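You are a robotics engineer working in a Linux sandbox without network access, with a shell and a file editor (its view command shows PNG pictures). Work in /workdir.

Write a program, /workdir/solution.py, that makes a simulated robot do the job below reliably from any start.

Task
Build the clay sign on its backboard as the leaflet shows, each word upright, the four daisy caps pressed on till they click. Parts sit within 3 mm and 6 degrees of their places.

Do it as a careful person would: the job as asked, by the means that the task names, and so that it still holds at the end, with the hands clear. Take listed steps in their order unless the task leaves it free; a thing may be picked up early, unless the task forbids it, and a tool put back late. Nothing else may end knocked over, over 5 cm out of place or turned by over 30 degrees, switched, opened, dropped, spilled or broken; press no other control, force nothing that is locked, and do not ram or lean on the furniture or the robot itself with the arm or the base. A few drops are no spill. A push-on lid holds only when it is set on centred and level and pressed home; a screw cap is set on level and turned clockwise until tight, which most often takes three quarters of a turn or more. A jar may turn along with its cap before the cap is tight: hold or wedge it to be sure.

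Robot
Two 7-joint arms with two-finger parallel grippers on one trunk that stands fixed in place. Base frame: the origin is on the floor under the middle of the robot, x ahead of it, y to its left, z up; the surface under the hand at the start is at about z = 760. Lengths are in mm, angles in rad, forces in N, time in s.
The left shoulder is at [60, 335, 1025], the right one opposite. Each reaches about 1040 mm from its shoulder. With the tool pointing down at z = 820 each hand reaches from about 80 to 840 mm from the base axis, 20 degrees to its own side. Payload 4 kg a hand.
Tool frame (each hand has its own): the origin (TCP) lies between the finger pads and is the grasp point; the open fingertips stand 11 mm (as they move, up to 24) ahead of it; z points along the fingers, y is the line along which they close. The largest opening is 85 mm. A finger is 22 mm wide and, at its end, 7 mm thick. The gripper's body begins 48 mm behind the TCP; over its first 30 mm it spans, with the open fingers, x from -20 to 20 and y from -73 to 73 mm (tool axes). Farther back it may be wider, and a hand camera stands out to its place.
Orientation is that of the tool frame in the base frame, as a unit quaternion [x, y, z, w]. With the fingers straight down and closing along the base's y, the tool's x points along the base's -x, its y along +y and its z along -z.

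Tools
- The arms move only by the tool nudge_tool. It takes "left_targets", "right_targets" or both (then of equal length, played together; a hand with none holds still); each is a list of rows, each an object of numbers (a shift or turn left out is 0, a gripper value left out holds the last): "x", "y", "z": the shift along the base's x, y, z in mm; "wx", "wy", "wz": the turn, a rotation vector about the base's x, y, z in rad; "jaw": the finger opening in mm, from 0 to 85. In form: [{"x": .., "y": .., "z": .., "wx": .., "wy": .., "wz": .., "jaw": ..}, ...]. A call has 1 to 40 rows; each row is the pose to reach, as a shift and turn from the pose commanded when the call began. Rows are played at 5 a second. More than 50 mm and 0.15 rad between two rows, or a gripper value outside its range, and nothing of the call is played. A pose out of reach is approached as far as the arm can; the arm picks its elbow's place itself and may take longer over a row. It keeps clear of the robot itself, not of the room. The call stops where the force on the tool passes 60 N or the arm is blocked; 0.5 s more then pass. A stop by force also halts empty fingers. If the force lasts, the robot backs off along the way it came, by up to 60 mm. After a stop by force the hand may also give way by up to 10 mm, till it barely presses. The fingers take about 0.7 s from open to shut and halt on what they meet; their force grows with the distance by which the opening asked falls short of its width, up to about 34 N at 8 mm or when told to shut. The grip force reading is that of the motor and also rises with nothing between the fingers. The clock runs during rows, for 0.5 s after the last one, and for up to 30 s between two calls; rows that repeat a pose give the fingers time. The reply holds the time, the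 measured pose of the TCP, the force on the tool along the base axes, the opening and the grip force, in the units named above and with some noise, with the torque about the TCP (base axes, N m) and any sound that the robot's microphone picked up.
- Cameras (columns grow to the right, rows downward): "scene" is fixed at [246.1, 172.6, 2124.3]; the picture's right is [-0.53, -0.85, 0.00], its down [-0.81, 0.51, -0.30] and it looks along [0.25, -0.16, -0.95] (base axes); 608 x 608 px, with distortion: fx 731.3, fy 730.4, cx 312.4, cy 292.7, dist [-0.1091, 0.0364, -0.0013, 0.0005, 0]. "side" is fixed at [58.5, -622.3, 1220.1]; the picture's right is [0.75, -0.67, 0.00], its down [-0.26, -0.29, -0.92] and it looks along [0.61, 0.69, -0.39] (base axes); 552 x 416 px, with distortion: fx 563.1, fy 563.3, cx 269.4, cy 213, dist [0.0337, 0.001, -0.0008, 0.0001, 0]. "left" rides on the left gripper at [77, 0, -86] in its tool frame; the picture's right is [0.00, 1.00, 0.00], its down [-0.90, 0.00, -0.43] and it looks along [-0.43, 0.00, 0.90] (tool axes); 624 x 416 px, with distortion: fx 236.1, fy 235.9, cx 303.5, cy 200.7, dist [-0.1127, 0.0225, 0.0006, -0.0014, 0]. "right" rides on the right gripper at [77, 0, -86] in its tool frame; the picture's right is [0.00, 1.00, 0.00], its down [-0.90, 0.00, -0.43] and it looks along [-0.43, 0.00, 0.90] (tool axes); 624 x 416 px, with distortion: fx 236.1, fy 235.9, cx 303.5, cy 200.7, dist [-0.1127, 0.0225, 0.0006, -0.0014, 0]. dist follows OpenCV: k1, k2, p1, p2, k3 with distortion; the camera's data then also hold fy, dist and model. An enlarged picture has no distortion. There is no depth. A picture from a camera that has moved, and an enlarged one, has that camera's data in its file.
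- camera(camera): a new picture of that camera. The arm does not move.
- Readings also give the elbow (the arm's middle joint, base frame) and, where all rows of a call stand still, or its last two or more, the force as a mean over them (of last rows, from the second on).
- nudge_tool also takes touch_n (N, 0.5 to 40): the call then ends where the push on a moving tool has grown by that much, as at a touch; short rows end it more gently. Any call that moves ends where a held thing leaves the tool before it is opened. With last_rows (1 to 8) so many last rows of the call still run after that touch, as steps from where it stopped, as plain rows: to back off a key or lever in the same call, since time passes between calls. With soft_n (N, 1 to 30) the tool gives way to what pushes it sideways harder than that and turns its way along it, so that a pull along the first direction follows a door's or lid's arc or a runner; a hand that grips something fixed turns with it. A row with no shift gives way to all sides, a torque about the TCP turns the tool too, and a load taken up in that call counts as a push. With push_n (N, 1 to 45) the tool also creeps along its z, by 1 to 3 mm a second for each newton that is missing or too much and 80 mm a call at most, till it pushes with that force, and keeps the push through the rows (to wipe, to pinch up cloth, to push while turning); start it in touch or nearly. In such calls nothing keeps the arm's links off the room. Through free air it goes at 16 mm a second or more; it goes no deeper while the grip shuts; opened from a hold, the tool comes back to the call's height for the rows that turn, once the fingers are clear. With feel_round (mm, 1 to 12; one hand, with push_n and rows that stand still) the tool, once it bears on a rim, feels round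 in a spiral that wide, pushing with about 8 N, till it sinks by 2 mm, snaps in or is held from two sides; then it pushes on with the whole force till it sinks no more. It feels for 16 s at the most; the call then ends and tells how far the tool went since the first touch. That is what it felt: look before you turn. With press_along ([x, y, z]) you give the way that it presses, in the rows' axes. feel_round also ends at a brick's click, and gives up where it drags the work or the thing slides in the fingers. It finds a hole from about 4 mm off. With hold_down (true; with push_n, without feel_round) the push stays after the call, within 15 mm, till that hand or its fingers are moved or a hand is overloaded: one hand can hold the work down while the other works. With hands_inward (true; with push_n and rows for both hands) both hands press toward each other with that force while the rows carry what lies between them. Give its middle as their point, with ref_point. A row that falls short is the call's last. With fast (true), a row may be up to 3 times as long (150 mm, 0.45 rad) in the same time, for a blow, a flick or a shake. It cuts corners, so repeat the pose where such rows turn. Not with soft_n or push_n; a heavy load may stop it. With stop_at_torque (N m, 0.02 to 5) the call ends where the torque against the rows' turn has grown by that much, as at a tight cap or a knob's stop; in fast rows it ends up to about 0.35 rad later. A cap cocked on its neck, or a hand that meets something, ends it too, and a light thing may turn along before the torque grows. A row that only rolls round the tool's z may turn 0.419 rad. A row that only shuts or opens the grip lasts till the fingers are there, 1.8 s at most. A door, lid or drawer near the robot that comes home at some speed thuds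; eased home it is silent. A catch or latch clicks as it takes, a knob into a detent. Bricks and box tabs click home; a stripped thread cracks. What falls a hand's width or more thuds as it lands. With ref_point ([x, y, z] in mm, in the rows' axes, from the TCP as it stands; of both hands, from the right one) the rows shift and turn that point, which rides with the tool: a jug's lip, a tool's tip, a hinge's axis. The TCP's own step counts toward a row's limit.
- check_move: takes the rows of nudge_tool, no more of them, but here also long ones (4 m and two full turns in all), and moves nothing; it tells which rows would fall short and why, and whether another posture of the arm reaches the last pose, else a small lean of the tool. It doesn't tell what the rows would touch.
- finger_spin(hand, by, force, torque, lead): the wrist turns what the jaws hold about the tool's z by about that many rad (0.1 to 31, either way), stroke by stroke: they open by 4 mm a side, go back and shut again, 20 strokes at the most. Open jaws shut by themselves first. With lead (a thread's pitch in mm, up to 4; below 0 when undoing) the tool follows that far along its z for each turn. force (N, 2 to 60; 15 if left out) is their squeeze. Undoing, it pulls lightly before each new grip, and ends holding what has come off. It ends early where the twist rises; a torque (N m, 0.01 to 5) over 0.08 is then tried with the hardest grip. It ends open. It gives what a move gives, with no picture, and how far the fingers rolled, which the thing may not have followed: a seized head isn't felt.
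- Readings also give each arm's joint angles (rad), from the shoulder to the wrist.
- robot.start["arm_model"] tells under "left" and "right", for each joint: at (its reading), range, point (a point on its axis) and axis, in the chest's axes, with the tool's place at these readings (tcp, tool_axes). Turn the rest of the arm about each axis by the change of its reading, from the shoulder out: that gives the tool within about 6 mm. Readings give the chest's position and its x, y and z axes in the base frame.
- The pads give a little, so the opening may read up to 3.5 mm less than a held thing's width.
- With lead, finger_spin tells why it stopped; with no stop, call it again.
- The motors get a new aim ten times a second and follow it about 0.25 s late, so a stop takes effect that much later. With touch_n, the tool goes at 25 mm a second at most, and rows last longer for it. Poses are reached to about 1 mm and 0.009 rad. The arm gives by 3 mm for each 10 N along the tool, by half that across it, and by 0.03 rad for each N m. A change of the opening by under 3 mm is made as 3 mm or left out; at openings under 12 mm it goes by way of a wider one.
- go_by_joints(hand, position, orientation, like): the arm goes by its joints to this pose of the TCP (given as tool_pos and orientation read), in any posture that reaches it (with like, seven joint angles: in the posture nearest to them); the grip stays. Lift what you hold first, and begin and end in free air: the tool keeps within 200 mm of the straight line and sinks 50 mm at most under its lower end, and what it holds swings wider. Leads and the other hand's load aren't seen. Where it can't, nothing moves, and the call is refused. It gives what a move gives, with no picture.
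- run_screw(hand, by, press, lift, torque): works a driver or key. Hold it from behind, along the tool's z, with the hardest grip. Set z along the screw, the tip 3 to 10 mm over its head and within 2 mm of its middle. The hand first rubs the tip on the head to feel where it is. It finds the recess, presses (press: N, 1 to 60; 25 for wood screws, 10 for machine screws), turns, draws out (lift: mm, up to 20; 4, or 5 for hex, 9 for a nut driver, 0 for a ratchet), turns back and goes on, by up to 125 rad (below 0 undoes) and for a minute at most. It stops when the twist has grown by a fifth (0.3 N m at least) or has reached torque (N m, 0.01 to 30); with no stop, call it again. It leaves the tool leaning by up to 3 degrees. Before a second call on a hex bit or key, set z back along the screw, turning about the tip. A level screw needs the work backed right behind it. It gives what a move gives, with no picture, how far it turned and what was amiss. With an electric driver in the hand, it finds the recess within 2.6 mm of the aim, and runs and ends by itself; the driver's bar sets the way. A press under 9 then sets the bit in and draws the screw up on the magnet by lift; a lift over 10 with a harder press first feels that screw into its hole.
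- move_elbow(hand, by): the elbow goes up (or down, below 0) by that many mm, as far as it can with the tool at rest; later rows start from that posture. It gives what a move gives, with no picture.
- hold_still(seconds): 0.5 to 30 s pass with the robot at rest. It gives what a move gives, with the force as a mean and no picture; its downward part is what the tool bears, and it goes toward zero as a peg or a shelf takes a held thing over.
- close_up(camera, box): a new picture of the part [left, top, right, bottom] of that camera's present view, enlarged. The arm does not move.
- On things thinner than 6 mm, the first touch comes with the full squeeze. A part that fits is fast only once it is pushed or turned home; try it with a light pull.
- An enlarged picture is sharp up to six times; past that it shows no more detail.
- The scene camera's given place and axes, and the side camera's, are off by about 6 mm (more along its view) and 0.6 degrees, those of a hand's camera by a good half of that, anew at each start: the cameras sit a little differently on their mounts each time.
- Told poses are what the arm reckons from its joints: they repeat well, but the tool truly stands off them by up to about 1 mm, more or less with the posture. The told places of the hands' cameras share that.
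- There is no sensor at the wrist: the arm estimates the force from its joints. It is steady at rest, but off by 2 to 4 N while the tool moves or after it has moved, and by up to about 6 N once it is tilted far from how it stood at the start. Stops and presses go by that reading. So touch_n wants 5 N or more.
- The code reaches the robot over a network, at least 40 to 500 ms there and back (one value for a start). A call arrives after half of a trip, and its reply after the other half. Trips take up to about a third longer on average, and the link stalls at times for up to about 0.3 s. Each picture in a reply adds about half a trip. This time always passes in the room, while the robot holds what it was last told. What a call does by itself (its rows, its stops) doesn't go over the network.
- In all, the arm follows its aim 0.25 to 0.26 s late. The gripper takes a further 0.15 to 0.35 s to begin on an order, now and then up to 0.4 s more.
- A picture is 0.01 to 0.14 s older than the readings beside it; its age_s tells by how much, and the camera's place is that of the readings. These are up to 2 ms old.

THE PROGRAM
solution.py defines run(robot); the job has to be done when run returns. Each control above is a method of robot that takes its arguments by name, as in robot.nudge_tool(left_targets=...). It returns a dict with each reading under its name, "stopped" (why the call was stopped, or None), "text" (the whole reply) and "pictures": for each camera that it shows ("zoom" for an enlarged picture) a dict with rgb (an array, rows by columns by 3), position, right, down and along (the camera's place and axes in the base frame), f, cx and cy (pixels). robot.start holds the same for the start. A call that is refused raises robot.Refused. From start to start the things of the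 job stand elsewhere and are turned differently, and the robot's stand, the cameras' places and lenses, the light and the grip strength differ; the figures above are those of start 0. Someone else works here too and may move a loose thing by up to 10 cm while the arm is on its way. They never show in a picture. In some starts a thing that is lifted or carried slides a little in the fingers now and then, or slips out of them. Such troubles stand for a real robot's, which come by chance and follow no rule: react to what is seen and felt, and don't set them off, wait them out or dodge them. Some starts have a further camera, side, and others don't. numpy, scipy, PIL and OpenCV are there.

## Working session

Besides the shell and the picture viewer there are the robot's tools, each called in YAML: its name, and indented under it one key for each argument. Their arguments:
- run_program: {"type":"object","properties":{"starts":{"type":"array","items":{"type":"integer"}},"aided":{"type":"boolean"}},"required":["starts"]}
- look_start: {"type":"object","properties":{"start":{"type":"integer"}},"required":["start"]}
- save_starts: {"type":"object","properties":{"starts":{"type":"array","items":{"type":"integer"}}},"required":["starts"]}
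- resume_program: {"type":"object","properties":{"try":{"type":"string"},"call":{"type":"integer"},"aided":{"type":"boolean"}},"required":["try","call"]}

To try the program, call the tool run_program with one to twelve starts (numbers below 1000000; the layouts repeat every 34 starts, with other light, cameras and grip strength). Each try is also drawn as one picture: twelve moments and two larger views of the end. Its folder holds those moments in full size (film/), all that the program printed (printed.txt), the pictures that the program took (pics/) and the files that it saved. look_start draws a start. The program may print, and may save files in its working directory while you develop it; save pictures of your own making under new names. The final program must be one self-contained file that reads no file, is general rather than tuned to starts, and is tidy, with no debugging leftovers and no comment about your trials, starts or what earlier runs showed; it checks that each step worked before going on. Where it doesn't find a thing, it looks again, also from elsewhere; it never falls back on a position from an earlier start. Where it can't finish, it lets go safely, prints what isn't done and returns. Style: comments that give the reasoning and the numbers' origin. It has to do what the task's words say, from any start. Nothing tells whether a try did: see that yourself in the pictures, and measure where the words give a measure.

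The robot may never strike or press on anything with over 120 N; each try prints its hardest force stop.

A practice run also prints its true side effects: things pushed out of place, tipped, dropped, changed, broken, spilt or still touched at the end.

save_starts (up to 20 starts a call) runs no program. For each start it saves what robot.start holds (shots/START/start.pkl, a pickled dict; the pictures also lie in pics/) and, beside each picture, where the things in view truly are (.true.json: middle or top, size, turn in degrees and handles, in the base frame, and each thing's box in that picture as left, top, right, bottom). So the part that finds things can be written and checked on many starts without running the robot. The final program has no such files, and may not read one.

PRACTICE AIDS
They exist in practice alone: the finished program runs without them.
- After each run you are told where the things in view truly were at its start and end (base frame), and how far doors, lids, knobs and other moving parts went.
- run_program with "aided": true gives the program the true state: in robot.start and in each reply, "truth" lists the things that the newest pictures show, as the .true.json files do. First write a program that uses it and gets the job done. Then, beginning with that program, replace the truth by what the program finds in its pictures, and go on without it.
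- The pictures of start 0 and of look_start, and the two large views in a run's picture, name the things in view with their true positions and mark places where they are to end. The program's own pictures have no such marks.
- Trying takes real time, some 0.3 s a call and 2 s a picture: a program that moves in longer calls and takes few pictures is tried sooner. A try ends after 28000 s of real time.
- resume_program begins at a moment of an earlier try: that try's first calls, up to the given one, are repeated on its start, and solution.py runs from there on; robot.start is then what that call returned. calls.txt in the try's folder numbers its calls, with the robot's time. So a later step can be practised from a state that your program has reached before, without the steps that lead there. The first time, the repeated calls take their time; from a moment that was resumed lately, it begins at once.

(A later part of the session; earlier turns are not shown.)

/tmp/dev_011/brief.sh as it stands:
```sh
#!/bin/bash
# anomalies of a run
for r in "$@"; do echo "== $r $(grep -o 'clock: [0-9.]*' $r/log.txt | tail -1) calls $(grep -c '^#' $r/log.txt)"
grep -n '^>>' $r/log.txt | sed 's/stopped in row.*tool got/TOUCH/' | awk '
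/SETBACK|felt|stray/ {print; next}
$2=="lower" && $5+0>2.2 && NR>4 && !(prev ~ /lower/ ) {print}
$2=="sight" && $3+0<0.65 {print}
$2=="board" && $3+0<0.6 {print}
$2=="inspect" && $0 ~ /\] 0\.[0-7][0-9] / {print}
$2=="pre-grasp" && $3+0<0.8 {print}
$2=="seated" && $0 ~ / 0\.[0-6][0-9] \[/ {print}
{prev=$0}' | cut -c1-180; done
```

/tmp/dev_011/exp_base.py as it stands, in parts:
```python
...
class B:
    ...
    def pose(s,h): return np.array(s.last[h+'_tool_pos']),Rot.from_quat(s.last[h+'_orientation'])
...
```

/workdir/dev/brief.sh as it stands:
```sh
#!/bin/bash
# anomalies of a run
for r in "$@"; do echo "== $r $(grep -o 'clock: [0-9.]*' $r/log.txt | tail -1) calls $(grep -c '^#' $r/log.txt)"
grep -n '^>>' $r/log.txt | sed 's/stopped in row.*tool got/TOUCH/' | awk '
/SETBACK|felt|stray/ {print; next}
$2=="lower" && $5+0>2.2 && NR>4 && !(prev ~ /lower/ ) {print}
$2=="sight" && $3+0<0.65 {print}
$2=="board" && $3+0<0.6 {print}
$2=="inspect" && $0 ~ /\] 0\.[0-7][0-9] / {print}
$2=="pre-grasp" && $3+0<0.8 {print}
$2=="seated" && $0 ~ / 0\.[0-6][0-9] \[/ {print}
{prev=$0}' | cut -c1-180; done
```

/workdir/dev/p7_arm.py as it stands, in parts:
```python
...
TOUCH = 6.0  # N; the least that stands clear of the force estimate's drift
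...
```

run_program:
  starts: [35,21,10,11,12,14,65,26]

```text
start 35: the program ran to its end; ended at 942 s after 447 calls; force stops 0; side effects: none; picture: runs/012_start35/film.png
truly, at the start (base frame, mm): long frame strip middle [743.0, 10.0, 773.0], turned -89.0 degrees; long frame strip middle [791.0, 5.0, 773.0], turned -91.0 degrees; short frame strip middle [664.0, -294.0, 771.0], turned -62.0 degrees; short frame strip middle [537.0, -235.0, 773.0], turned 132.0 degrees; short frame strip middle [501.0, -136.0, 764.0], turned 3.0 degrees; short frame strip middle [658.0, -161.0, 773.0], turned -21.0 degrees; word tile middle [729.0, 298.0, 777.0], turned -32.0 degrees; word tile middle [762.0, 200.0, 777.0], turned -95.0 degrees; word tile middle [531.0, 285.0, 777.0], turned 165.0 degrees; daisy cap middle [601.0, -216.0, 775.0], turned 66.0 degrees; daisy cap middle [748.0, -278.0, 775.0], turned -85.0 degrees; daisy cap middle [844.0, -190.0, 769.0], turned 122.0 degrees; daisy cap middle [718.0, -224.0, 775.0], turned 127.0 degrees; sign backboard middle [639.0, 10.0, 783.0], turned -90.0 degrees; sign work board middle [670.0, 10.0, 764.0], turned -90.0 degrees
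truly, at the end (base frame, mm): long frame strip middle [595.0, 10.0, 785.0], turned 90.0 degrees; long frame strip middle [667.0, 10.0, 785.0], turned -90.0 degrees; short frame strip middle [631.0, -97.0, 785.0], turned -90.0 degrees; short frame strip middle [632.0, -26.0, 785.0], turned 90.0 degrees; short frame strip middle [632.0, 118.0, 785.0], turned 90.0 degrees; short frame strip middle [631.0, 46.0, 785.0], turned -90.0 degrees; word tile middle [630.0, 82.0, 789.0], turned -90.0 degrees; word tile middle [631.0, 10.0, 789.0], turned -90.0 degrees; word tile middle [631.0, -62.0, 789.0], turned -90.0 degrees; daisy cap middle [595.0, -97.0, 797.0], turned -20.0 degrees; daisy cap middle [595.0, 117.0, 797.0], turned 3.0 degrees; daisy cap middle [667.0, 118.0, 797.0], turned 139.0 degrees; daisy cap middle [668.0, -97.0, 797.0], turned -67.0 degrees
The sign is finished.

start 21: the program ran to its end; ended at 928 s after 424 calls; force stops 0; side effects: none; picture: runs/012_start21/film.png
truly, at the start (base frame, mm): long frame strip middle [743.0, 110.0, 773.0], turned -89.0 degrees; long frame strip middle [791.0, 105.0, 773.0], turned -91.0 degrees; short frame strip middle [735.0, -73.0, 773.0], turned -102.0 degrees; short frame strip middle [636.0, -82.0, 773.0], turned -135.0 degrees; short frame strip middle [767.0, -128.0, 773.0], turned -30.0 degrees; short frame strip middle [526.0, -193.0, 771.0], turned 112.0 degrees; word tile middle [659.0, 299.0, 777.0], turned -176.0 degrees; word tile middle [786.0, 283.0, 777.0], turned 39.0 degrees; word tile middle [680.0, 391.0, 777.0], turned 61.0 degrees; daisy cap middle [527.0, 17.0, 775.0], turned -19.0 degrees; daisy cap middle [512.0, -69.0, 770.0], turned 76.0 degrees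; daisy cap middle [788.0, -70.0, 775.0], turned -90.0 degrees; daisy cap middle [672.0, -213.0, 766.0], turned 13.0 degrees; sign backboard middle [639.0, 110.0, 783.0], turned -90.0 degrees; sign work board middle [670.0, 110.0, 764.0], turned -90.0 degrees
truly, at the end (base frame, mm): long frame strip middle [588.0, 111.0, 785.0], turned -91.0 degrees; long frame strip middle [660.0, 110.0, 785.0], turned 89.0 degrees; short frame strip middle [623.0, 147.0, 785.0], turned -91.0 degrees; short frame strip middle [625.0, 219.0, 785.0], turned -91.0 degrees; short frame strip middle [622.0, 75.0, 785.0], turned -92.0 degrees; short frame strip middle [622.0, 4.0, 785.0], turned -90.0 degrees; word tile middle [625.0, 182.0, 789.0], turned -91.0 degrees; word tile middle [624.0, 111.0, 789.0], turned -91.0 degrees; word tile middle [622.0, 39.0, 789.0], turned -91.0 degrees; daisy cap middle [585.0, 4.0, 797.0], turned 14.0 degrees; daisy cap middle [589.0, 219.0, 797.0], turned -167.0 degrees; daisy cap middle [658.0, 3.0, 797.0], turned -144.0 degrees; daisy cap middle [661.0, 218.0, 797.0], turned 142.0 degrees
The sign is finished.

start 10: the program ran to its end; ended at 870 s after 485 calls; force stops 0; side effects: none; picture: runs/012_start10/film.png
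truly, at the start (base frame, mm): long frame strip middle [643.0, 60.0, 773.0], turned -89.0 degrees; long frame strip middle [691.0, 55.0, 773.0], turned -91.0 degrees; short frame strip middle [428.0, -22.0, 773.0], turned -57.0 degrees; short frame strip middle [408.0, -167.0, 770.0], turned 127.0 degrees; short frame strip middle [490.0, -243.0, 771.0], turned -103.0 degrees; short frame strip middle [410.0, -110.0, 771.0], turned -119.0 degrees; word tile middle [559.0, 249.0, 777.0], turned 96.0 degrees; word tile middle [695.0, 289.0, 777.0], turned -8.0 degrees; word tile middle [417.0, 166.0, 776.0], turned 67.0 degrees; daisy cap middle [725.0, -251.0, 766.0], turned -166.0 degrees; daisy cap middle [623.0, -270.0, 766.0], turned -75.0 degrees; daisy cap middle [753.0, -162.0, 766.0], turned -95.0 degrees; daisy cap middle [649.0, -199.0, 775.0], turned 22.0 degrees; sign backboard middle [539.0, 60.0, 783.0], turned -90.0 degrees; sign work board middle [570.0, 60.0, 764.0], turned -90.0 degrees
truly, at the end (base frame, mm): long frame strip middle [496.0, 60.0, 785.0], turned -90.0 degrees; long frame strip middle [568.0, 60.0, 785.0], turned -90.0 degrees; short frame strip middle [532.0, -47.0, 785.0], turned -90.0 degrees; short frame strip middle [532.0, 168.0, 785.0], turned -90.0 degrees; short frame strip middle [532.0, 96.0, 785.0], turned -90.0 degrees; short frame strip middle [532.0, 25.0, 785.0], turned 90.0 degrees; word tile middle [532.0, 131.0, 789.0], turned -90.0 degrees; word tile middle [532.0, 60.0, 789.0], turned -90.0 degrees; word tile middle [532.0, -11.0, 789.0], turned -90.0 degrees; daisy cap middle [496.0, -47.0, 797.0], turned -97.0 degrees; daisy cap middle [496.0, 168.0, 797.0], turned 51.0 degrees; daisy cap middle [568.0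, 168.0, 797.0], turned 150.0 degrees; daisy cap middle [568.0, -47.0, 797.0], turned 130.0 degrees
truly, parts that move: cat's head turns from -20 (shut) to 20 (open) degrees: -0 at the start, -0 to -0 on the way, -0 at the end
Setback: the fingers met something beside the three-tree tile.
The sign is finished.

start 11: the program ran to its end; ended at 988 s after 488 calls; force stops 0; side effects: none; picture: runs/012_start11/film.png
truly, at the start (base frame, mm): long frame strip middle [643.0, -90.0, 773.0], turned -89.0 degrees; long frame strip middle [691.0, -95.0, 773.0], turned -91.0 degrees; short frame strip middle [405.0, -249.0, 768.0], turned -15.0 degrees; short frame strip middle [721.0, -364.0, 772.0], turned 162.0 degrees; short frame strip middle [547.0, -369.0, 773.0], turned -105.0 degrees; short frame strip middle [583.0, -270.0, 773.0], turned 79.0 degrees; word tile middle [561.0, 116.0, 777.0], turned 12.0 degrees; word tile middle [662.0, 100.0, 777.0], turned -95.0 degrees; word tile middle [471.0, 181.0, 777.0], turned 5.0 degrees; daisy cap middle [452.0, -369.0, 775.0], turned 85.0 degrees; daisy cap middle [409.0, -341.0, 766.0], turned -158.0 degrees; daisy cap middle [710.0, -302.0, 775.0], turned -143.0 degrees; daisy cap middle [677.0, -419.0, 766.0], turned -78.0 degrees; sign backboard middle [539.0, -90.0, 783.0], turned -90.0 degrees; sign work board middle [570.0, -90.0, 764.0], turned -90.0 degrees
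truly, at the end (base frame, mm): long frame strip middle [496.0, -88.0, 785.0], turned -90.0 degrees; long frame strip middle [567.0, -89.0, 785.0], turned -90.0 degrees; short frame strip middle [531.0, 18.0, 785.0], turned -90.0 degrees; short frame strip middle [531.0, -124.0, 785.0], turned -90.0 degrees; short frame strip middle [532.0, -54.0, 785.0], turned 90.0 degrees; short frame strip middle [531.0, -196.0, 785.0], turned 90.0 degrees; word tile middle [532.0, -19.0, 789.0], turned -90.0 degrees; word tile middle [531.0, -90.0, 789.0], turned -90.0 degrees; word tile middle [532.0, -159.0, 789.0], turned -90.0 degrees; daisy cap middle [568.0, 18.0, 797.0], turned 175.0 degrees; daisy cap middle [496.0, 19.0, 797.0], turned -24.0 degrees; daisy cap middle [495.0, -196.0, 797.0], turned 113.0 degrees; daisy cap middle [568.0, -196.0, 797.0], turned 8.0 degrees
Setback: the upper long strip is not home.
The sign is finished.

start 12: the program ran to its end; ended at 774 s after 425 calls; force stops 0; side effects: none; picture: runs/012_start12/film.png
truly, at the start (base frame, mm): long frame strip middle [684.0, -87.0, 773.0], turned 87.0 degrees; long frame strip middle [741.0, -95.0, 773.0], turned -91.0 degrees; short frame strip middle [483.0, -345.0, 773.0], turned -134.0 degrees; short frame strip middle [482.0, -133.0, 773.0], turned -109.0 degrees; short frame strip middle [472.0, -64.0, 773.0], turned -64.0 degrees; short frame strip middle [642.0, -379.0, 773.0], turned -5.0 degrees; word tile middle [657.0, 176.0, 777.0], turned -9.0 degrees; word tile middle [712.0, 100.0, 777.0], turned -95.0 degrees; word tile middle [538.0, 196.0, 777.0], turned 170.0 degrees; daisy cap middle [590.0, -323.0, 775.0], turned 149.0 degrees; daisy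 cap middle [765.0, -422.0, 766.0], turned -22.0 degrees; daisy cap middle [729.0, -284.0, 775.0], turned -81.0 degrees; daisy cap middle [479.0, -183.0, 775.0], turned -121.0 degrees; sign backboard middle [589.0, -90.0, 783.0], turned -90.0 degrees; sign work board middle [620.0, -90.0, 764.0], turned -90.0 degrees; clay sign leaflet middle [911.0, 9.0, 893.0], turned -87.0 degrees
truly, at the end (base frame, mm): long frame strip middle [543.0, -84.0, 785.0], turned 89.0 degrees; long frame strip middle [615.0, -85.0, 785.0], turned -91.0 degrees; short frame strip middle [578.0, -191.0, 785.0], turned -91.0 degrees; short frame strip middle [581.0, 23.0, 785.0], turned 89.0 degrees; short frame strip middle [580.0, -48.0, 785.0], turned -91.0 degrees; short frame strip middle [578.0, -120.0, 785.0], turned -91.0 degrees; word tile middle [580.0, -13.0, 789.0], turned -91.0 degrees; word tile middle [580.0, -85.0, 789.0], turned -91.0 degrees; word tile middle [578.0, -156.0, 789.0], turned -91.0 degrees; daisy cap middle [541.0, -191.0, 797.0], turned -129.0 degrees; daisy cap middle [613.0, -192.0, 797.0], turned -144.0 degrees; daisy cap middle [617.0, 22.0, 797.0], turned -7.0 degrees; daisy cap middle [545.0, 24.0, 797.0], turned -166.0 degrees
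The sign is finished.

start 14: the program ran to its end; ended at 789 s after 426 calls; force stops 0; side effects: none; picture: runs/012_start14/film.png
truly, at the start (base frame, mm): long frame strip middle [593.0, 110.0, 773.0], turned -89.0 degrees; long frame strip middle [648.0, 65.0, 773.0], turned 85.0 degrees; short frame strip middle [476.0, -136.0, 773.0], turned 24.0 degrees; short frame strip middle [382.0, 29.0, 773.0], turned 92.0 degrees; short frame strip middle [390.0, 84.0, 773.0], turned 21.0 degrees; short frame strip middle [559.0, -133.0, 773.0], turned -21.0 degrees; word tile middle [404.0, 415.0, 775.0], turned -167.0 degrees; word tile middle [612.0, 300.0, 777.0], turned -95.0 degrees; word tile middle [444.0, 328.0, 777.0], turned 3.0 degrees; daisy cap middle [535.0, -223.0, 766.0], turned 50.0 degrees; daisy cap middle [676.0, -201.0, 766.0], turned 126.0 degrees; daisy cap middle [610.0, -98.0, 775.0], turned -53.0 degrees; daisy cap middle [571.0, -198.0, 770.0], turned 164.0 degrees; sign backboard middle [489.0, 110.0, 783.0], turned -90.0 degrees; sign work board middle [520.0, 110.0, 764.0], turned -90.0 degrees
truly, at the end (base frame, mm): long frame strip middle [445.0, 110.0, 785.0], turned -90.0 degrees; long frame strip middle [518.0, 111.0, 785.0], turned 90.0 degrees; short frame strip middle [481.0, 75.0, 785.0], turned -91.0 degrees; short frame strip middle [481.0, 218.0, 785.0], turned -91.0 degrees; short frame strip middle [482.0, 4.0, 785.0], turned -90.0 degrees; short frame strip middle [481.0, 147.0, 785.0], turned 90.0 degrees; word tile middle [481.0, 182.0, 789.0], turned -90.0 degrees; word tile middle [481.0, 110.0, 789.0], turned -90.0 degrees; word tile middle [481.0, 40.0, 789.0], turned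 -91.0 degrees; daisy cap middle [517.0, 218.0, 797.0], turned 90.0 degrees; daisy cap middle [517.0, 4.0, 797.0], turned 147.0 degrees; daisy cap middle [445.0, 218.0, 797.0], turned 71.0 degrees; daisy cap middle [445.0, 3.0, 797.0], turned 103.0 degrees
The sign is finished.

start 65: the program ran to its end; ended at 842 s after 487 calls; force stops 0; side effects: none; picture: runs/012_start65/film.png
truly, at the start (base frame, mm): long frame strip middle [593.0, 60.0, 773.0], turned -89.0 degrees; long frame strip middle [641.0, 55.0, 773.0], turned -91.0 degrees; short frame strip middle [366.0, 155.0, 770.0], turned -10.0 degrees; short frame strip middle [367.0, -250.0, 770.0], turned 143.0 degrees; short frame strip middle [366.0, 38.0, 772.0], turned 99.0 degrees; short frame strip middle [598.0, -186.0, 773.0], turned 120.0 degrees; word tile middle [609.0, 354.0, 777.0], turned 96.0 degrees; word tile middle [612.0, 250.0, 777.0], turned -95.0 degrees; word tile middle [433.0, 319.0, 777.0], turned -15.0 degrees; daisy cap middle [553.0, -272.0, 766.0], turned -156.0 degrees; daisy cap middle [333.0, 4.0, 766.0], turned -118.0 degrees; daisy cap middle [613.0, -143.0, 775.0], turned -99.0 degrees; daisy cap middle [503.0, -267.0, 766.0], turned 131.0 degrees; sign backboard middle [489.0, 60.0, 783.0], turned -90.0 degrees; sign work board middle [520.0, 60.0, 764.0], turned -90.0 degrees; burnt clay offcut middle [840.0, -276.0, 764.0], turned -38.0 degrees
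truly, at the end (base frame, mm): long frame strip middle [445.0, 60.0, 785.0], turned -90.0 degrees; long frame strip middle [517.0, 60.0, 785.0], turned -90.0 degrees; short frame strip middle [482.0, 24.0, 785.0], turned 90.0 degrees; short frame strip middle [481.0, 96.0, 785.0], turned -90.0 degrees; short frame strip middle [481.0, -48.0, 785.0], turned 90.0 degrees; short frame strip middle [482.0, 167.0, 785.0], turned -90.0 degrees; word tile middle [482.0, 132.0, 789.0], turned -90.0 degrees; word tile middle [481.0, 59.0, 789.0], turned -90.0 degrees; word tile middle [481.0, -12.0, 789.0], turned -90.0 degrees; daisy cap middle [517.0, 167.0, 797.0], turned -59.0 degrees; daisy cap middle [517.0, -47.0, 797.0], turned -150.0 degrees; daisy cap middle [445.0, -47.0, 797.0], turned -59.0 degrees; daisy cap middle [445.0, 167.0, 797.0], turned 154.0 degrees
truly, parts that move: cat's head turns from -20 (shut) to 20 (open) degrees: -0 at the start, -0 to -0 on the way, -0 at the end
The sign is finished.

start 26: the program ran to its end; ended at 834 s after 438 calls; force stops 0; side effects: none; picture: runs/012_start26/film.png
truly, at the start (base frame, mm): long frame strip middle [689.0, 135.0, 773.0], turned 88.0 degrees; long frame strip middle [741.0, 105.0, 773.0], turned -91.0 degrees; short frame strip middle [567.0, -59.0, 773.0], turned -86.0 degrees; short frame strip middle [457.0, -115.0, 769.0], turned 154.0 degrees; short frame strip middle [492.0, 28.0, 773.0], turned 153.0 degrees; short frame strip middle [553.0, -135.0, 773.0], turned 179.0 degrees; word tile middle [608.0, 287.0, 777.0], turned 96.0 degrees; word tile middle [731.0, 319.0, 777.0], turned -145.0 degrees; word tile middle [466.0, 119.0, 775.0], turned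 -173.0 degrees; daisy cap middle [711.0, -220.0, 766.0], turned -167.0 degrees; daisy cap middle [459.0, -194.0, 766.0], turned -46.0 degrees; daisy cap middle [727.0, -84.0, 775.0], turned -125.0 degrees; daisy cap middle [712.0, -156.0, 775.0], turned 16.0 degrees; sign backboard middle [589.0, 110.0, 783.0], turned -90.0 degrees; sign work board middle [620.0, 110.0, 764.0], turned -90.0 degrees
truly, at the end (base frame, mm): long frame strip middle [546.0, 110.0, 785.0], turned 90.0 degrees; long frame strip middle [618.0, 111.0, 785.0], turned -90.0 degrees; short frame strip middle [582.0, 147.0, 785.0], turned 90.0 degrees; short frame strip middle [582.0, 75.0, 785.0], turned -90.0 degrees; short frame strip middle [582.0, 218.0, 785.0], turned -90.0 degrees; short frame strip middle [582.0, 3.0, 785.0], turned -90.0 degrees; word tile middle [583.0, 182.0, 789.0], turned -90.0 degrees; word tile middle [582.0, 109.0, 789.0], turned -90.0 degrees; word tile middle [582.0, 37.0, 789.0], turned -90.0 degrees; daisy cap middle [546.0, 3.0, 797.0], turned 105.0 degrees; daisy cap middle [546.0, 218.0, 797.0], turned 59.0 degrees; daisy cap middle [618.0, 218.0, 797.0], turned 127.0 degrees; daisy cap middle [618.0, 3.0, 797.0], turned 31.0 degrees
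Setback: no long frame strip lies where one was seen.
The sign is finished.
```

```bash
cd /workdir; sed -i 's/&& NR>4 &&/\&\& NR>4 \&\&/' dev/brief.sh; dev/brief.sh runs/012_start*
```

```text
== runs/012_start10 clock: 870.3 calls 485
527:>> lower right left 42.28 TOUCH [-1.6, -1.0, 0.4] [ 1.06 -2.32]
528:>> SETBACK the fingers met something beside the three-tree tile
796:>> inspect daisy cap [ 480.06 -136.21  780.33] 0.78 (array([ 482.19, -138.11,  778.36]), array([-0.51,  0.86,  0.  ]))
== runs/012_start11 clock: 988.2 calls 488
127:>> inspect long frame strip [689.52 -94.35 773.21] 0.67 (array([ 673.92, -145.94,  772.97]), array([0.01, 0.  , 1.  ]))
132:>> pre-grasp 0.75 [0.16 0.05 0.02]
156:>> lower right left 7.08 TOUCH [0.1, 0.0, 0.9] [0.68 0.11]
168:>> seated upper long strip 0.43 [ 0.4   6.65  5.78 -2.12  0.04 -0.96]
181:>> seated upper long strip 0.53 [-0.16 -0.47  5.69 -2.3  -0.15 -0.88]
182:>> SETBACK the upper long strip is not home
215:>> pre-grasp 0.79 [-0.11 -0.26  0.01]
== runs/012_start12 clock: 774.4 calls 425
387:>> lower right left 8.56 TOUCH [-0.6, 2.1, 2.1] [ 1.02 -0.38]
390:>> felt 0.36 None
403:>> board 0.10 0.90 [-1.14  1.23 -0.04 -0.11] [-3.7   4.46 -1.1 ]
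752:>> pre-grasp 0.78 [ 0.09 -0.45  0.1 ]
== runs/012_start14 clock: 788.8 calls 426
166:>> lower left left 14.86 TOUCH [0.3, 0.2, -0.5] [ 0.51 -0.6 ]
348:>> lower left left 8.27 TOUCH [1.4, 0.0, -0.9] [-0.01 -0.75]
351:>> felt 0.37 stopped in row 2 (left hand): it sank and bears again, or is held from two sides; the commanded pose is now the measured one
756:>> lower right left 3.91 TOUCH [0.6, -1.6, -0.2] [ 0.55 -0.6 ]
826:>> inspect daisy cap [429.44 -99.95 779.7 ] 0.77 (array([ 432.48, -102.85,  777.13]), array([-0.48,  0.87, -0.02]))
== runs/012_start21 clock: 927.6 calls 424
261:>> lower right left 10.16 TOUCH [0.3, 0.2, 0.8] [0.32 0.02]
264:>> felt 0.96 None
317:>> lower right left 6.60 TOUCH [0.9, 0.3, 1.1] [-0.13  0.05]
320:>> felt -0.80 None
333:>> board 0.24 0.78 [-0.47 -0.13 -0.06 -0.17] [-8.05 -0.13 -0.76]
743:>> inspect daisy cap [579.7  -86.22 780.29] 0.79 (array([583.29, -87.93, 778.34]), array([-0.53,  0.84, -0.01]))
== runs/012_start26 clock: 834.2 calls 438
75:>> inspect long frame strip [687.85 132.28 774.42] 0.35 (array([671.69, 101.47, 736.99]), array([-0.07,  0.02,  1.  ]))
76:>> SETBACK no long frame strip lies where one was seen
293:>> lower right left 8.14 TOUCH [0.2, -1.0, 1.4] [-0.12 -0.01]
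296:>> felt 0.84 stopped in row 2 (right hand): it sank and bears again, or is held from two sides; the commanded pose is now the measured one
703:>> inspect daisy cap [ 589.58 -130.68  780.52] 0.75 (array([ 590.04, -133.23,  778.96]), array([-0.46,  0.89,  0.09]))
708:>> pre-grasp 0.79 [-0.17  0.64 -0.02]
== runs/012_start35 clock: 941.5 calls 447
119:>> lower left left 18.07 TOUCH [1.4, -0.8, 1.3] [ 0.41 -0.36]
177:>> lower left left 2.86 TOUCH [-0.9, -0.2, -0.3] [-0.38  0.58]
445:>> lower left left 2.44 None [-0.3, -1.9, 3.0] [0.2  0.22]
485:>> board 0.59 0.62 [-0.16 -0.    0.   -0.04] [ 0.34 -0.08  0.22]
859:>> lower left left 3.28 TOUCH [2.2, 1.2, -0.9] [-0.18  0.16]
893:>> lower left left 2.56 None [-0.8, 1.4, 4.9] [ 0.34 -0.03]
936:>> lower left left 3.56 TOUCH [1.1, 0.2, -0.7] [-0.29 -0.25]
== runs/012_start65 clock: 841.7 calls 487
592:>> inspect daisy cap [ 429.44 -165.96  779.76] 0.78 (array([ 432.84, -167.11,  778.39]), array([-0.49,  0.87, -0.03]))
741:>> lower right left 2.23 None [0.0, -1.3, 5.4] [0.1  0.45]
814:>> inspect daisy cap [ 429.7  -149.4   780.24] 0.78 (array([ 430.47, -152.88,  777.63]), array([-0.46,  0.89, -0.04]))
956:>> pre-grasp 0.79 [-0.32  0.4   0.01]
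```

```bash
cd /workdir; cat > dev/show.sh <<'E'
#!/bin/bash
sed -n "$2,$3p" runs/$1/log.txt | sed 's/stopped in row.*tool got/TOUCH/; s/the commanded pose.*measured one//' | awk '/^#/{n=$1} /^>>/ || /went since/ {print n, $0}' | sed 's/   \(\[[^]]*\]\).*clock/   \1/' | cut -c1-190; echo
E
chmod +x dev/show.sh; dev/show.sh 012_start21 230 335; dev/show.sh 012_start26 265 310; sed -n 512,530p runs/012_start10/log.txt | cut -c1-250; dev/show.sh 012_start11 118 250
```

```text
#113 >> inspect short frame strip [ 765.85 -128.67  773.21] 0.97 (array([ 767.04, -128.58,  773.48]), array([-0.01,  0.01,  1.  ]))
#113 >> PLAN short frame strip right pitch 7.00 lean 6.90 [ 0.    0.   22.34] depth 6.57 short strip 3 cost 1.28
#115 >> pre-grasp 0.99 [-0.15  0.16  0.  ]
#117 >> lower right left -0.56 None [-1.5, 0.1, 1.4] [-0.   -0.11]
#118 >> gripped 14.00 14
#120 >> sight 0.94 [0.91 0.35 1.35 0.07 0.93 0.  ] 0.96 [-0.09  0.33  2.87  0.06 -0.26  0.02]
#120 >> board 0.88 0.88 [-0.45 -0.03  0.   -0.03] [-0.45 -0.03 -0.04]
#123 >> lower right left -0.24 None [-0.2, 0.4, 0.8] [-0.38  0.12]
#123 >> line-up [0.39 0.37]
#124 >> lower right left 10.16 TOUCH [0.3, 0.2, 0.8] [0.32 0.02]
#125    [625.1, 75.8, 809.4]: 300.1 / the right tool went since the first touch: [-1.6, 1.9, -1.4]
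#125 >> felt 0.96 None
#132 >> board 0.88 0.89 [-1.49  1.63 -0.07 -0.72] [-1.49  1.71 -0.79]
#132 >> seated short strip 3 0.95 [-0.41  0.01  0.64 -0.32  0.09 -1.63]
#138 >> inspect short frame strip [733.85 -72.67 773.21] 0.96 (array([734.75, -73.53, 773.23]), array([0.  , 0.01, 1.  ]))
#138 >> PLAN short frame strip right pitch -15.00 lean 14.94 [-2.    0.   24.34] depth 5.23 short strip 2 cost 3.62
#140 >> pre-grasp 0.99 [ 0.34  0.3  -0.02]
#142 >> lower right left -0.03 None [-0.8, 1.4, 1.4] [ 0.46 -0.44]
#143 >> gripped 14.00 14
#145 >> sight 0.98 [-0.15 -0.1   0.1  -0.79 -0.09 -0.18] 0.98 [-0.32 -0.11  0.33 -0.74 -0.2  -0.17]
#145 >> board 0.90 0.90 [ 0.54  0.45 -0.08  0.05] [0.56 0.45 0.07]
#148 >> lower right left 0.40 None [1.4, 0.8, 0.8] [ 0.17 -0.15]
#148 >> line-up [0.56 0.47]
#149 >> lower right left 6.60 TOUCH [0.9, 0.3, 1.1] [-0.13  0.05]
#150    [613.2, 147.8, 807.7]: 363.1 / the right tool went since the first touch: [-8.8, -0.2, -0.9]
#150 >> felt -0.80 None
#157 >> board 0.24 0.78 [-0.47 -0.13 -0.06 -0.17] [-8.05 -0.13 -0.76]
#157 >> seated short strip 2 0.91 [-0.23  0.28  0.37 -0.08  0.14 -0.11]

#131 >> pre-grasp 0.99 [-0.14  0.24 -0.04]
#133 >> lower right left -0.48 None [-1.0, -0.5, 1.2] [-0.51 -0.76]
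#134 >> gripped 14.00 14
#136 >> sight 0.96 [ 0.18  0.69  0.43 -0.91  0.42  0.1 ] 0.97 [-0.43  0.69  1.27 -0.92 -0.02  0.12]
#136 >> board 0.89 0.89 [-0.06  0.34 -0.18  0.04] [-0.07  0.35  0.05]
#139 >> lower right left -0.06 None [-0.8, -1.4, 1.2] [-0.22 -0.71]
#139 >> line-up [0.62 0.83]
#140 >> line-up [0.27 0.45]
#141 >> lower right left 8.14 TOUCH [0.2, -1.0, 1.4] [-0.12 -0.01]
#142    [571.9, 75.9, 809.8]: 298.2 / the right tool went since the first touch: [-0.3, 0.0, -7.3] / stopped in row 2 (right hand): it sank and bears again, or is held from two sides; 
#142 >> felt 0.84 stopped in row 2 (right hand): it sank and bears again, or is held from two sides; 
#148 >> board 0.79 0.79 [-0.73 -0.2  -0.33 -0.03] [-0.74 -0.2  -0.03]
#148 >> seated short strip 3 0.87 [ 0.33  0.41 -0.41  0.26 -0.03  0.37]

#238 nudge_tool {'left_targets': (5, {'x': 79.676, 'y': -59.176, 'z': -25.0, 'wx': 0.0, 'wy': 0.0, 'wz': 0.0, 'jaw': 85.0})}
   [416.1, 158.5, 828.4] [-0.4, -1.2, 0.8] [0.08, 0.01, -0.01] 85.3 0.2 [-0.002, 0.616, -0.635, 1.972, 0.538, 0.724, 0.536] | clock: 414.7
#239 close_up {'camera': 'left', 'box': [205, 110, 409, 293]}
>> inspect three-tree tile [416.4  163.6  768.33] 0.95 (array([416.96, 165.46, 775.51]), array([-0.23,  0.  ,  0.97]))
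>> PLAN three-tree tile right pitch 0.00 lean 13.01 [ 0.    0.   21.15] depth 6.68 three-tree tile cost 1.55
#240 nudge_tool {'left_targets': (10, {'x': 13.224, 'y': 341.383, 'z': 201.671, 'wx': 0.0, 'wy': 0.0, 'wz': 0.274})}
   [430.1, 499.7, 1030.2] [-0.8, -1.5, 1.9] [0.16, 0.01, 0.09] 85.3 0.0 [-0.979, 0.342, -0.745, 1.593, 0.234, 1.299, 1.419] | clock: 423.0
#241 nudge_tool {'right_targets': (23, {'x': -15.743, 'y': 588.761, 'z': -189.082, 'wx': -0.275, 'wy': -0.051, 'wz': 2.723, 'jaw': 67.0})}
   [414.7, 87.9, 840.9] [-0.9, -1.3, 0.6] [0.04, -0.1, 0.04] 67.1 0.0 [0.518, 0.853, -0.784, 1.55, 0.906, 1.025, 2.354] | clock: 429.0
#242 nudge_tool {'right_targets': (7, {'x': -2.053, 'y': 76.795, 'z': 1.859, 'wx': -0.076, 'wy': -0.024, 'wz': 0.349, 'jaw': 67.0})}
   [412.7, 164.7, 843.1] [-1.6, -3.7, -2.0] [0.49, -0.35, 0.25] 67.1 0.1 [0.663, 0.974, -0.817, 1.297, 0.96, 1.176, 2.691] | clock: 431.0
#243 close_up {'camera': 'right', 'box': [252, 140, 395, 267]}
>> pre-grasp 0.96 [-0.47  1.57  0.23]
#244 nudge_tool {'right_targets': (8, {'x': -0.467, 'y': 1.568, 'z': -36.656, 'wx': 0.0, 'wy': -0.0, 'wz': -0.0}), 'touch_n': 6.0}
   [412.8, 164.8, 838.4] [-1.6, -1.0, 0.4] [-0.03, -0.3, 0.19] 67.1 0.0 [0.665, 0.981, -0.812, 1.3, 0.963, 1.168, 2.688] | clock: 432.3 / stopped in row 3 (right hand): the force on the tool changed by as much as was asked; the commanded pose now lie
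>> lower right left 42.28 stopped in row 3 (right hand): the force on the tool changed by as much as was asked; the commanded pose now lies on the row's line, as far along as the tool got [-1.6, -1.0, 0.4] [ 1.06 -2.32]
>> SETBACK the fingers met something beside the three-tree tile
#245 nudge_tool {'right_targets': (24, {'x': 15.215, 'y': -588.092, 'z': 169.492, 'wx': 0.347, 'wy': 0.05, 'wz': -2.715})}
   [427.7, -422.3, 1008.0] [-0.7, -0.5, 0.0] [0.03, -0.16, 0.14] 67.1 0.1 [-0.614, 0.222, -0.44, 1.761, 0.098, 1.154, 1.733] | clock: 438.6
#65 >> inspect long frame strip [689.52 -94.35 773.21] 0.67 (array([ 673.92, -145.94,  772.97]), array([0.01, 0.  , 1.  ]))
#65 >> PLAN long frame strip right pitch 0.00 lean 0.84 [-7.    0.   22.34] depth 6.80 upper long strip cost 0.02
#67 >> pre-grasp 0.75 [0.16 0.05 0.02]
#69 >> lower right left -0.69 None [-1.6, -0.6, 0.4] [0.45 0.26]
#70 >> gripped 14.00 14
#72 >> sight 0.67 [ 1.78  0.02 -0.17 -0.02  0.22 -0.07] 0.97 [-15.64  -0.    -3.01   0.01  -1.49  -0.03]
#72 >> board 0.85 0.86 [ 0.44  0.14  0.03 -0.02] [ 0.41  0.11 -0.07]
#75 >> lower right left -0.12 None [0.1, -0.1, -0.5] [ 0.08 -0.09]
#75 >> line-up [0.3  0.21]
#76 >> lower right left 7.08 TOUCH [0.1, 0.0, 0.9] [0.68 0.11]
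#82 >> board 0.86 0.86 [-0.05 -0.09 -0.3   0.04] [-0.05 -0.1   0.04]
#82 >> seated upper long strip 0.43 [ 0.4   6.65  5.78 -2.12  0.04 -0.96]
#89 >> board 0.88 0.89 [ 0.61  1.08  0.08 -0.07] [ 0.62  1.1  -0.08]
#89 >> seated upper long strip 0.53 [-0.16 -0.47  5.69 -2.3  -0.15 -0.88]
#89 >> SETBACK the upper long strip is not home
#99 >> board 0.72 0.73 [-0.05 -0.63 -0.41  0.02] [-0.05 -0.69  0.03]
#99 >> parts False lon[ 566. -106.  785.] thr[471. 181. 777.] two[662. 100. 777.] one[561. 117. 777.] sho[ 404. -251.  764.] sho[ 546. -369.  773.] sho[ 718. -365.  773.] sho[ 582. -271.  77
#105 >> inspect long frame strip [ 565.71 -105.94  785.21] 0.94 (array([ 566.29, -107.81,  795.08]), array([-0.01,  0.09,  1.  ]))
#105 >> PLAN long frame strip right pitch 0.00 lean 5.00 [-7.    0.   22.34] depth 6.80 upper long strip cost 0.03
#107 >> pre-grasp 0.79 [-0.11 -0.26  0.01]
#109 >> lower right left 0.47 None [0.7, 0.4, 1.0] [-0.1  -0.53]
#110 >> gripped 14.00 14
#112 >> sight 0.94 [-0.05  0.01 -0.18 -0.01  0.29  0.25] 0.98 [-0.2  -0.03 -2.53  0.01 -0.72  0.27]
#112 >> board 0.86 0.87 [-0.34 -1.09  0.07  0.04] [-0.37 -1.16 -0.  ]
#115 >> lower right left 0.54 None [-0.9, -0.8, -1.0] [ 0.18 -0.2 ]
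#115 >> line-up [0.7  0.35]
#116 >> lower right left 0.24 None [-0.4, -0.5, -1.6] [-0.12 -0.5 ]
#122 >> board 0.89 0.89 [-0.4   0.12 -0.12  0.04] [-0.41  0.12  0.05]
```

```bash
cd /workdir; ls; cat build.sh; wc -l dev/p*.py solution.py; ls runs | tail -20
```

```text
__pycache__
build.sh
dev
pics
runs
shots
solution.py
start0
#!/bin/bash
# dev build: ./build.sh ; final build: ./build.sh final
cd /workdir
if [ "$1" = final ]; then cat dev/p[0-9]*.py | grep -v '^ *NOTE(' | grep -v '# NOTE($' > solution.py
else cat dev/p[0-9]*.py dev/z_spy.py > solution.py; fi
python3 -m py_compile solution.py
    17 dev/p0_head.py
   109 dev/p1_geom.py
   288 dev/p2_models.py
    57 dev/p3_grip.py
   168 dev/p4_vision.py
   192 dev/p5_scene.py
   137 dev/p6_parts.py
   189 dev/p7_arm.py
   387 dev/p8_bench.py
   240 dev/p9_plan.py
   306 dev/p9z_job.py
  2133 solution.py
  4223 total
008_start31
008_start6
008_start8
009_start2
009_start4
010_start4
011_start0
011_start1
011_start18
011_start2
011_start3
011_start8
012_start10
012_start11
012_start12
012_start14
012_start21
012_start26
012_start35
012_start65
```

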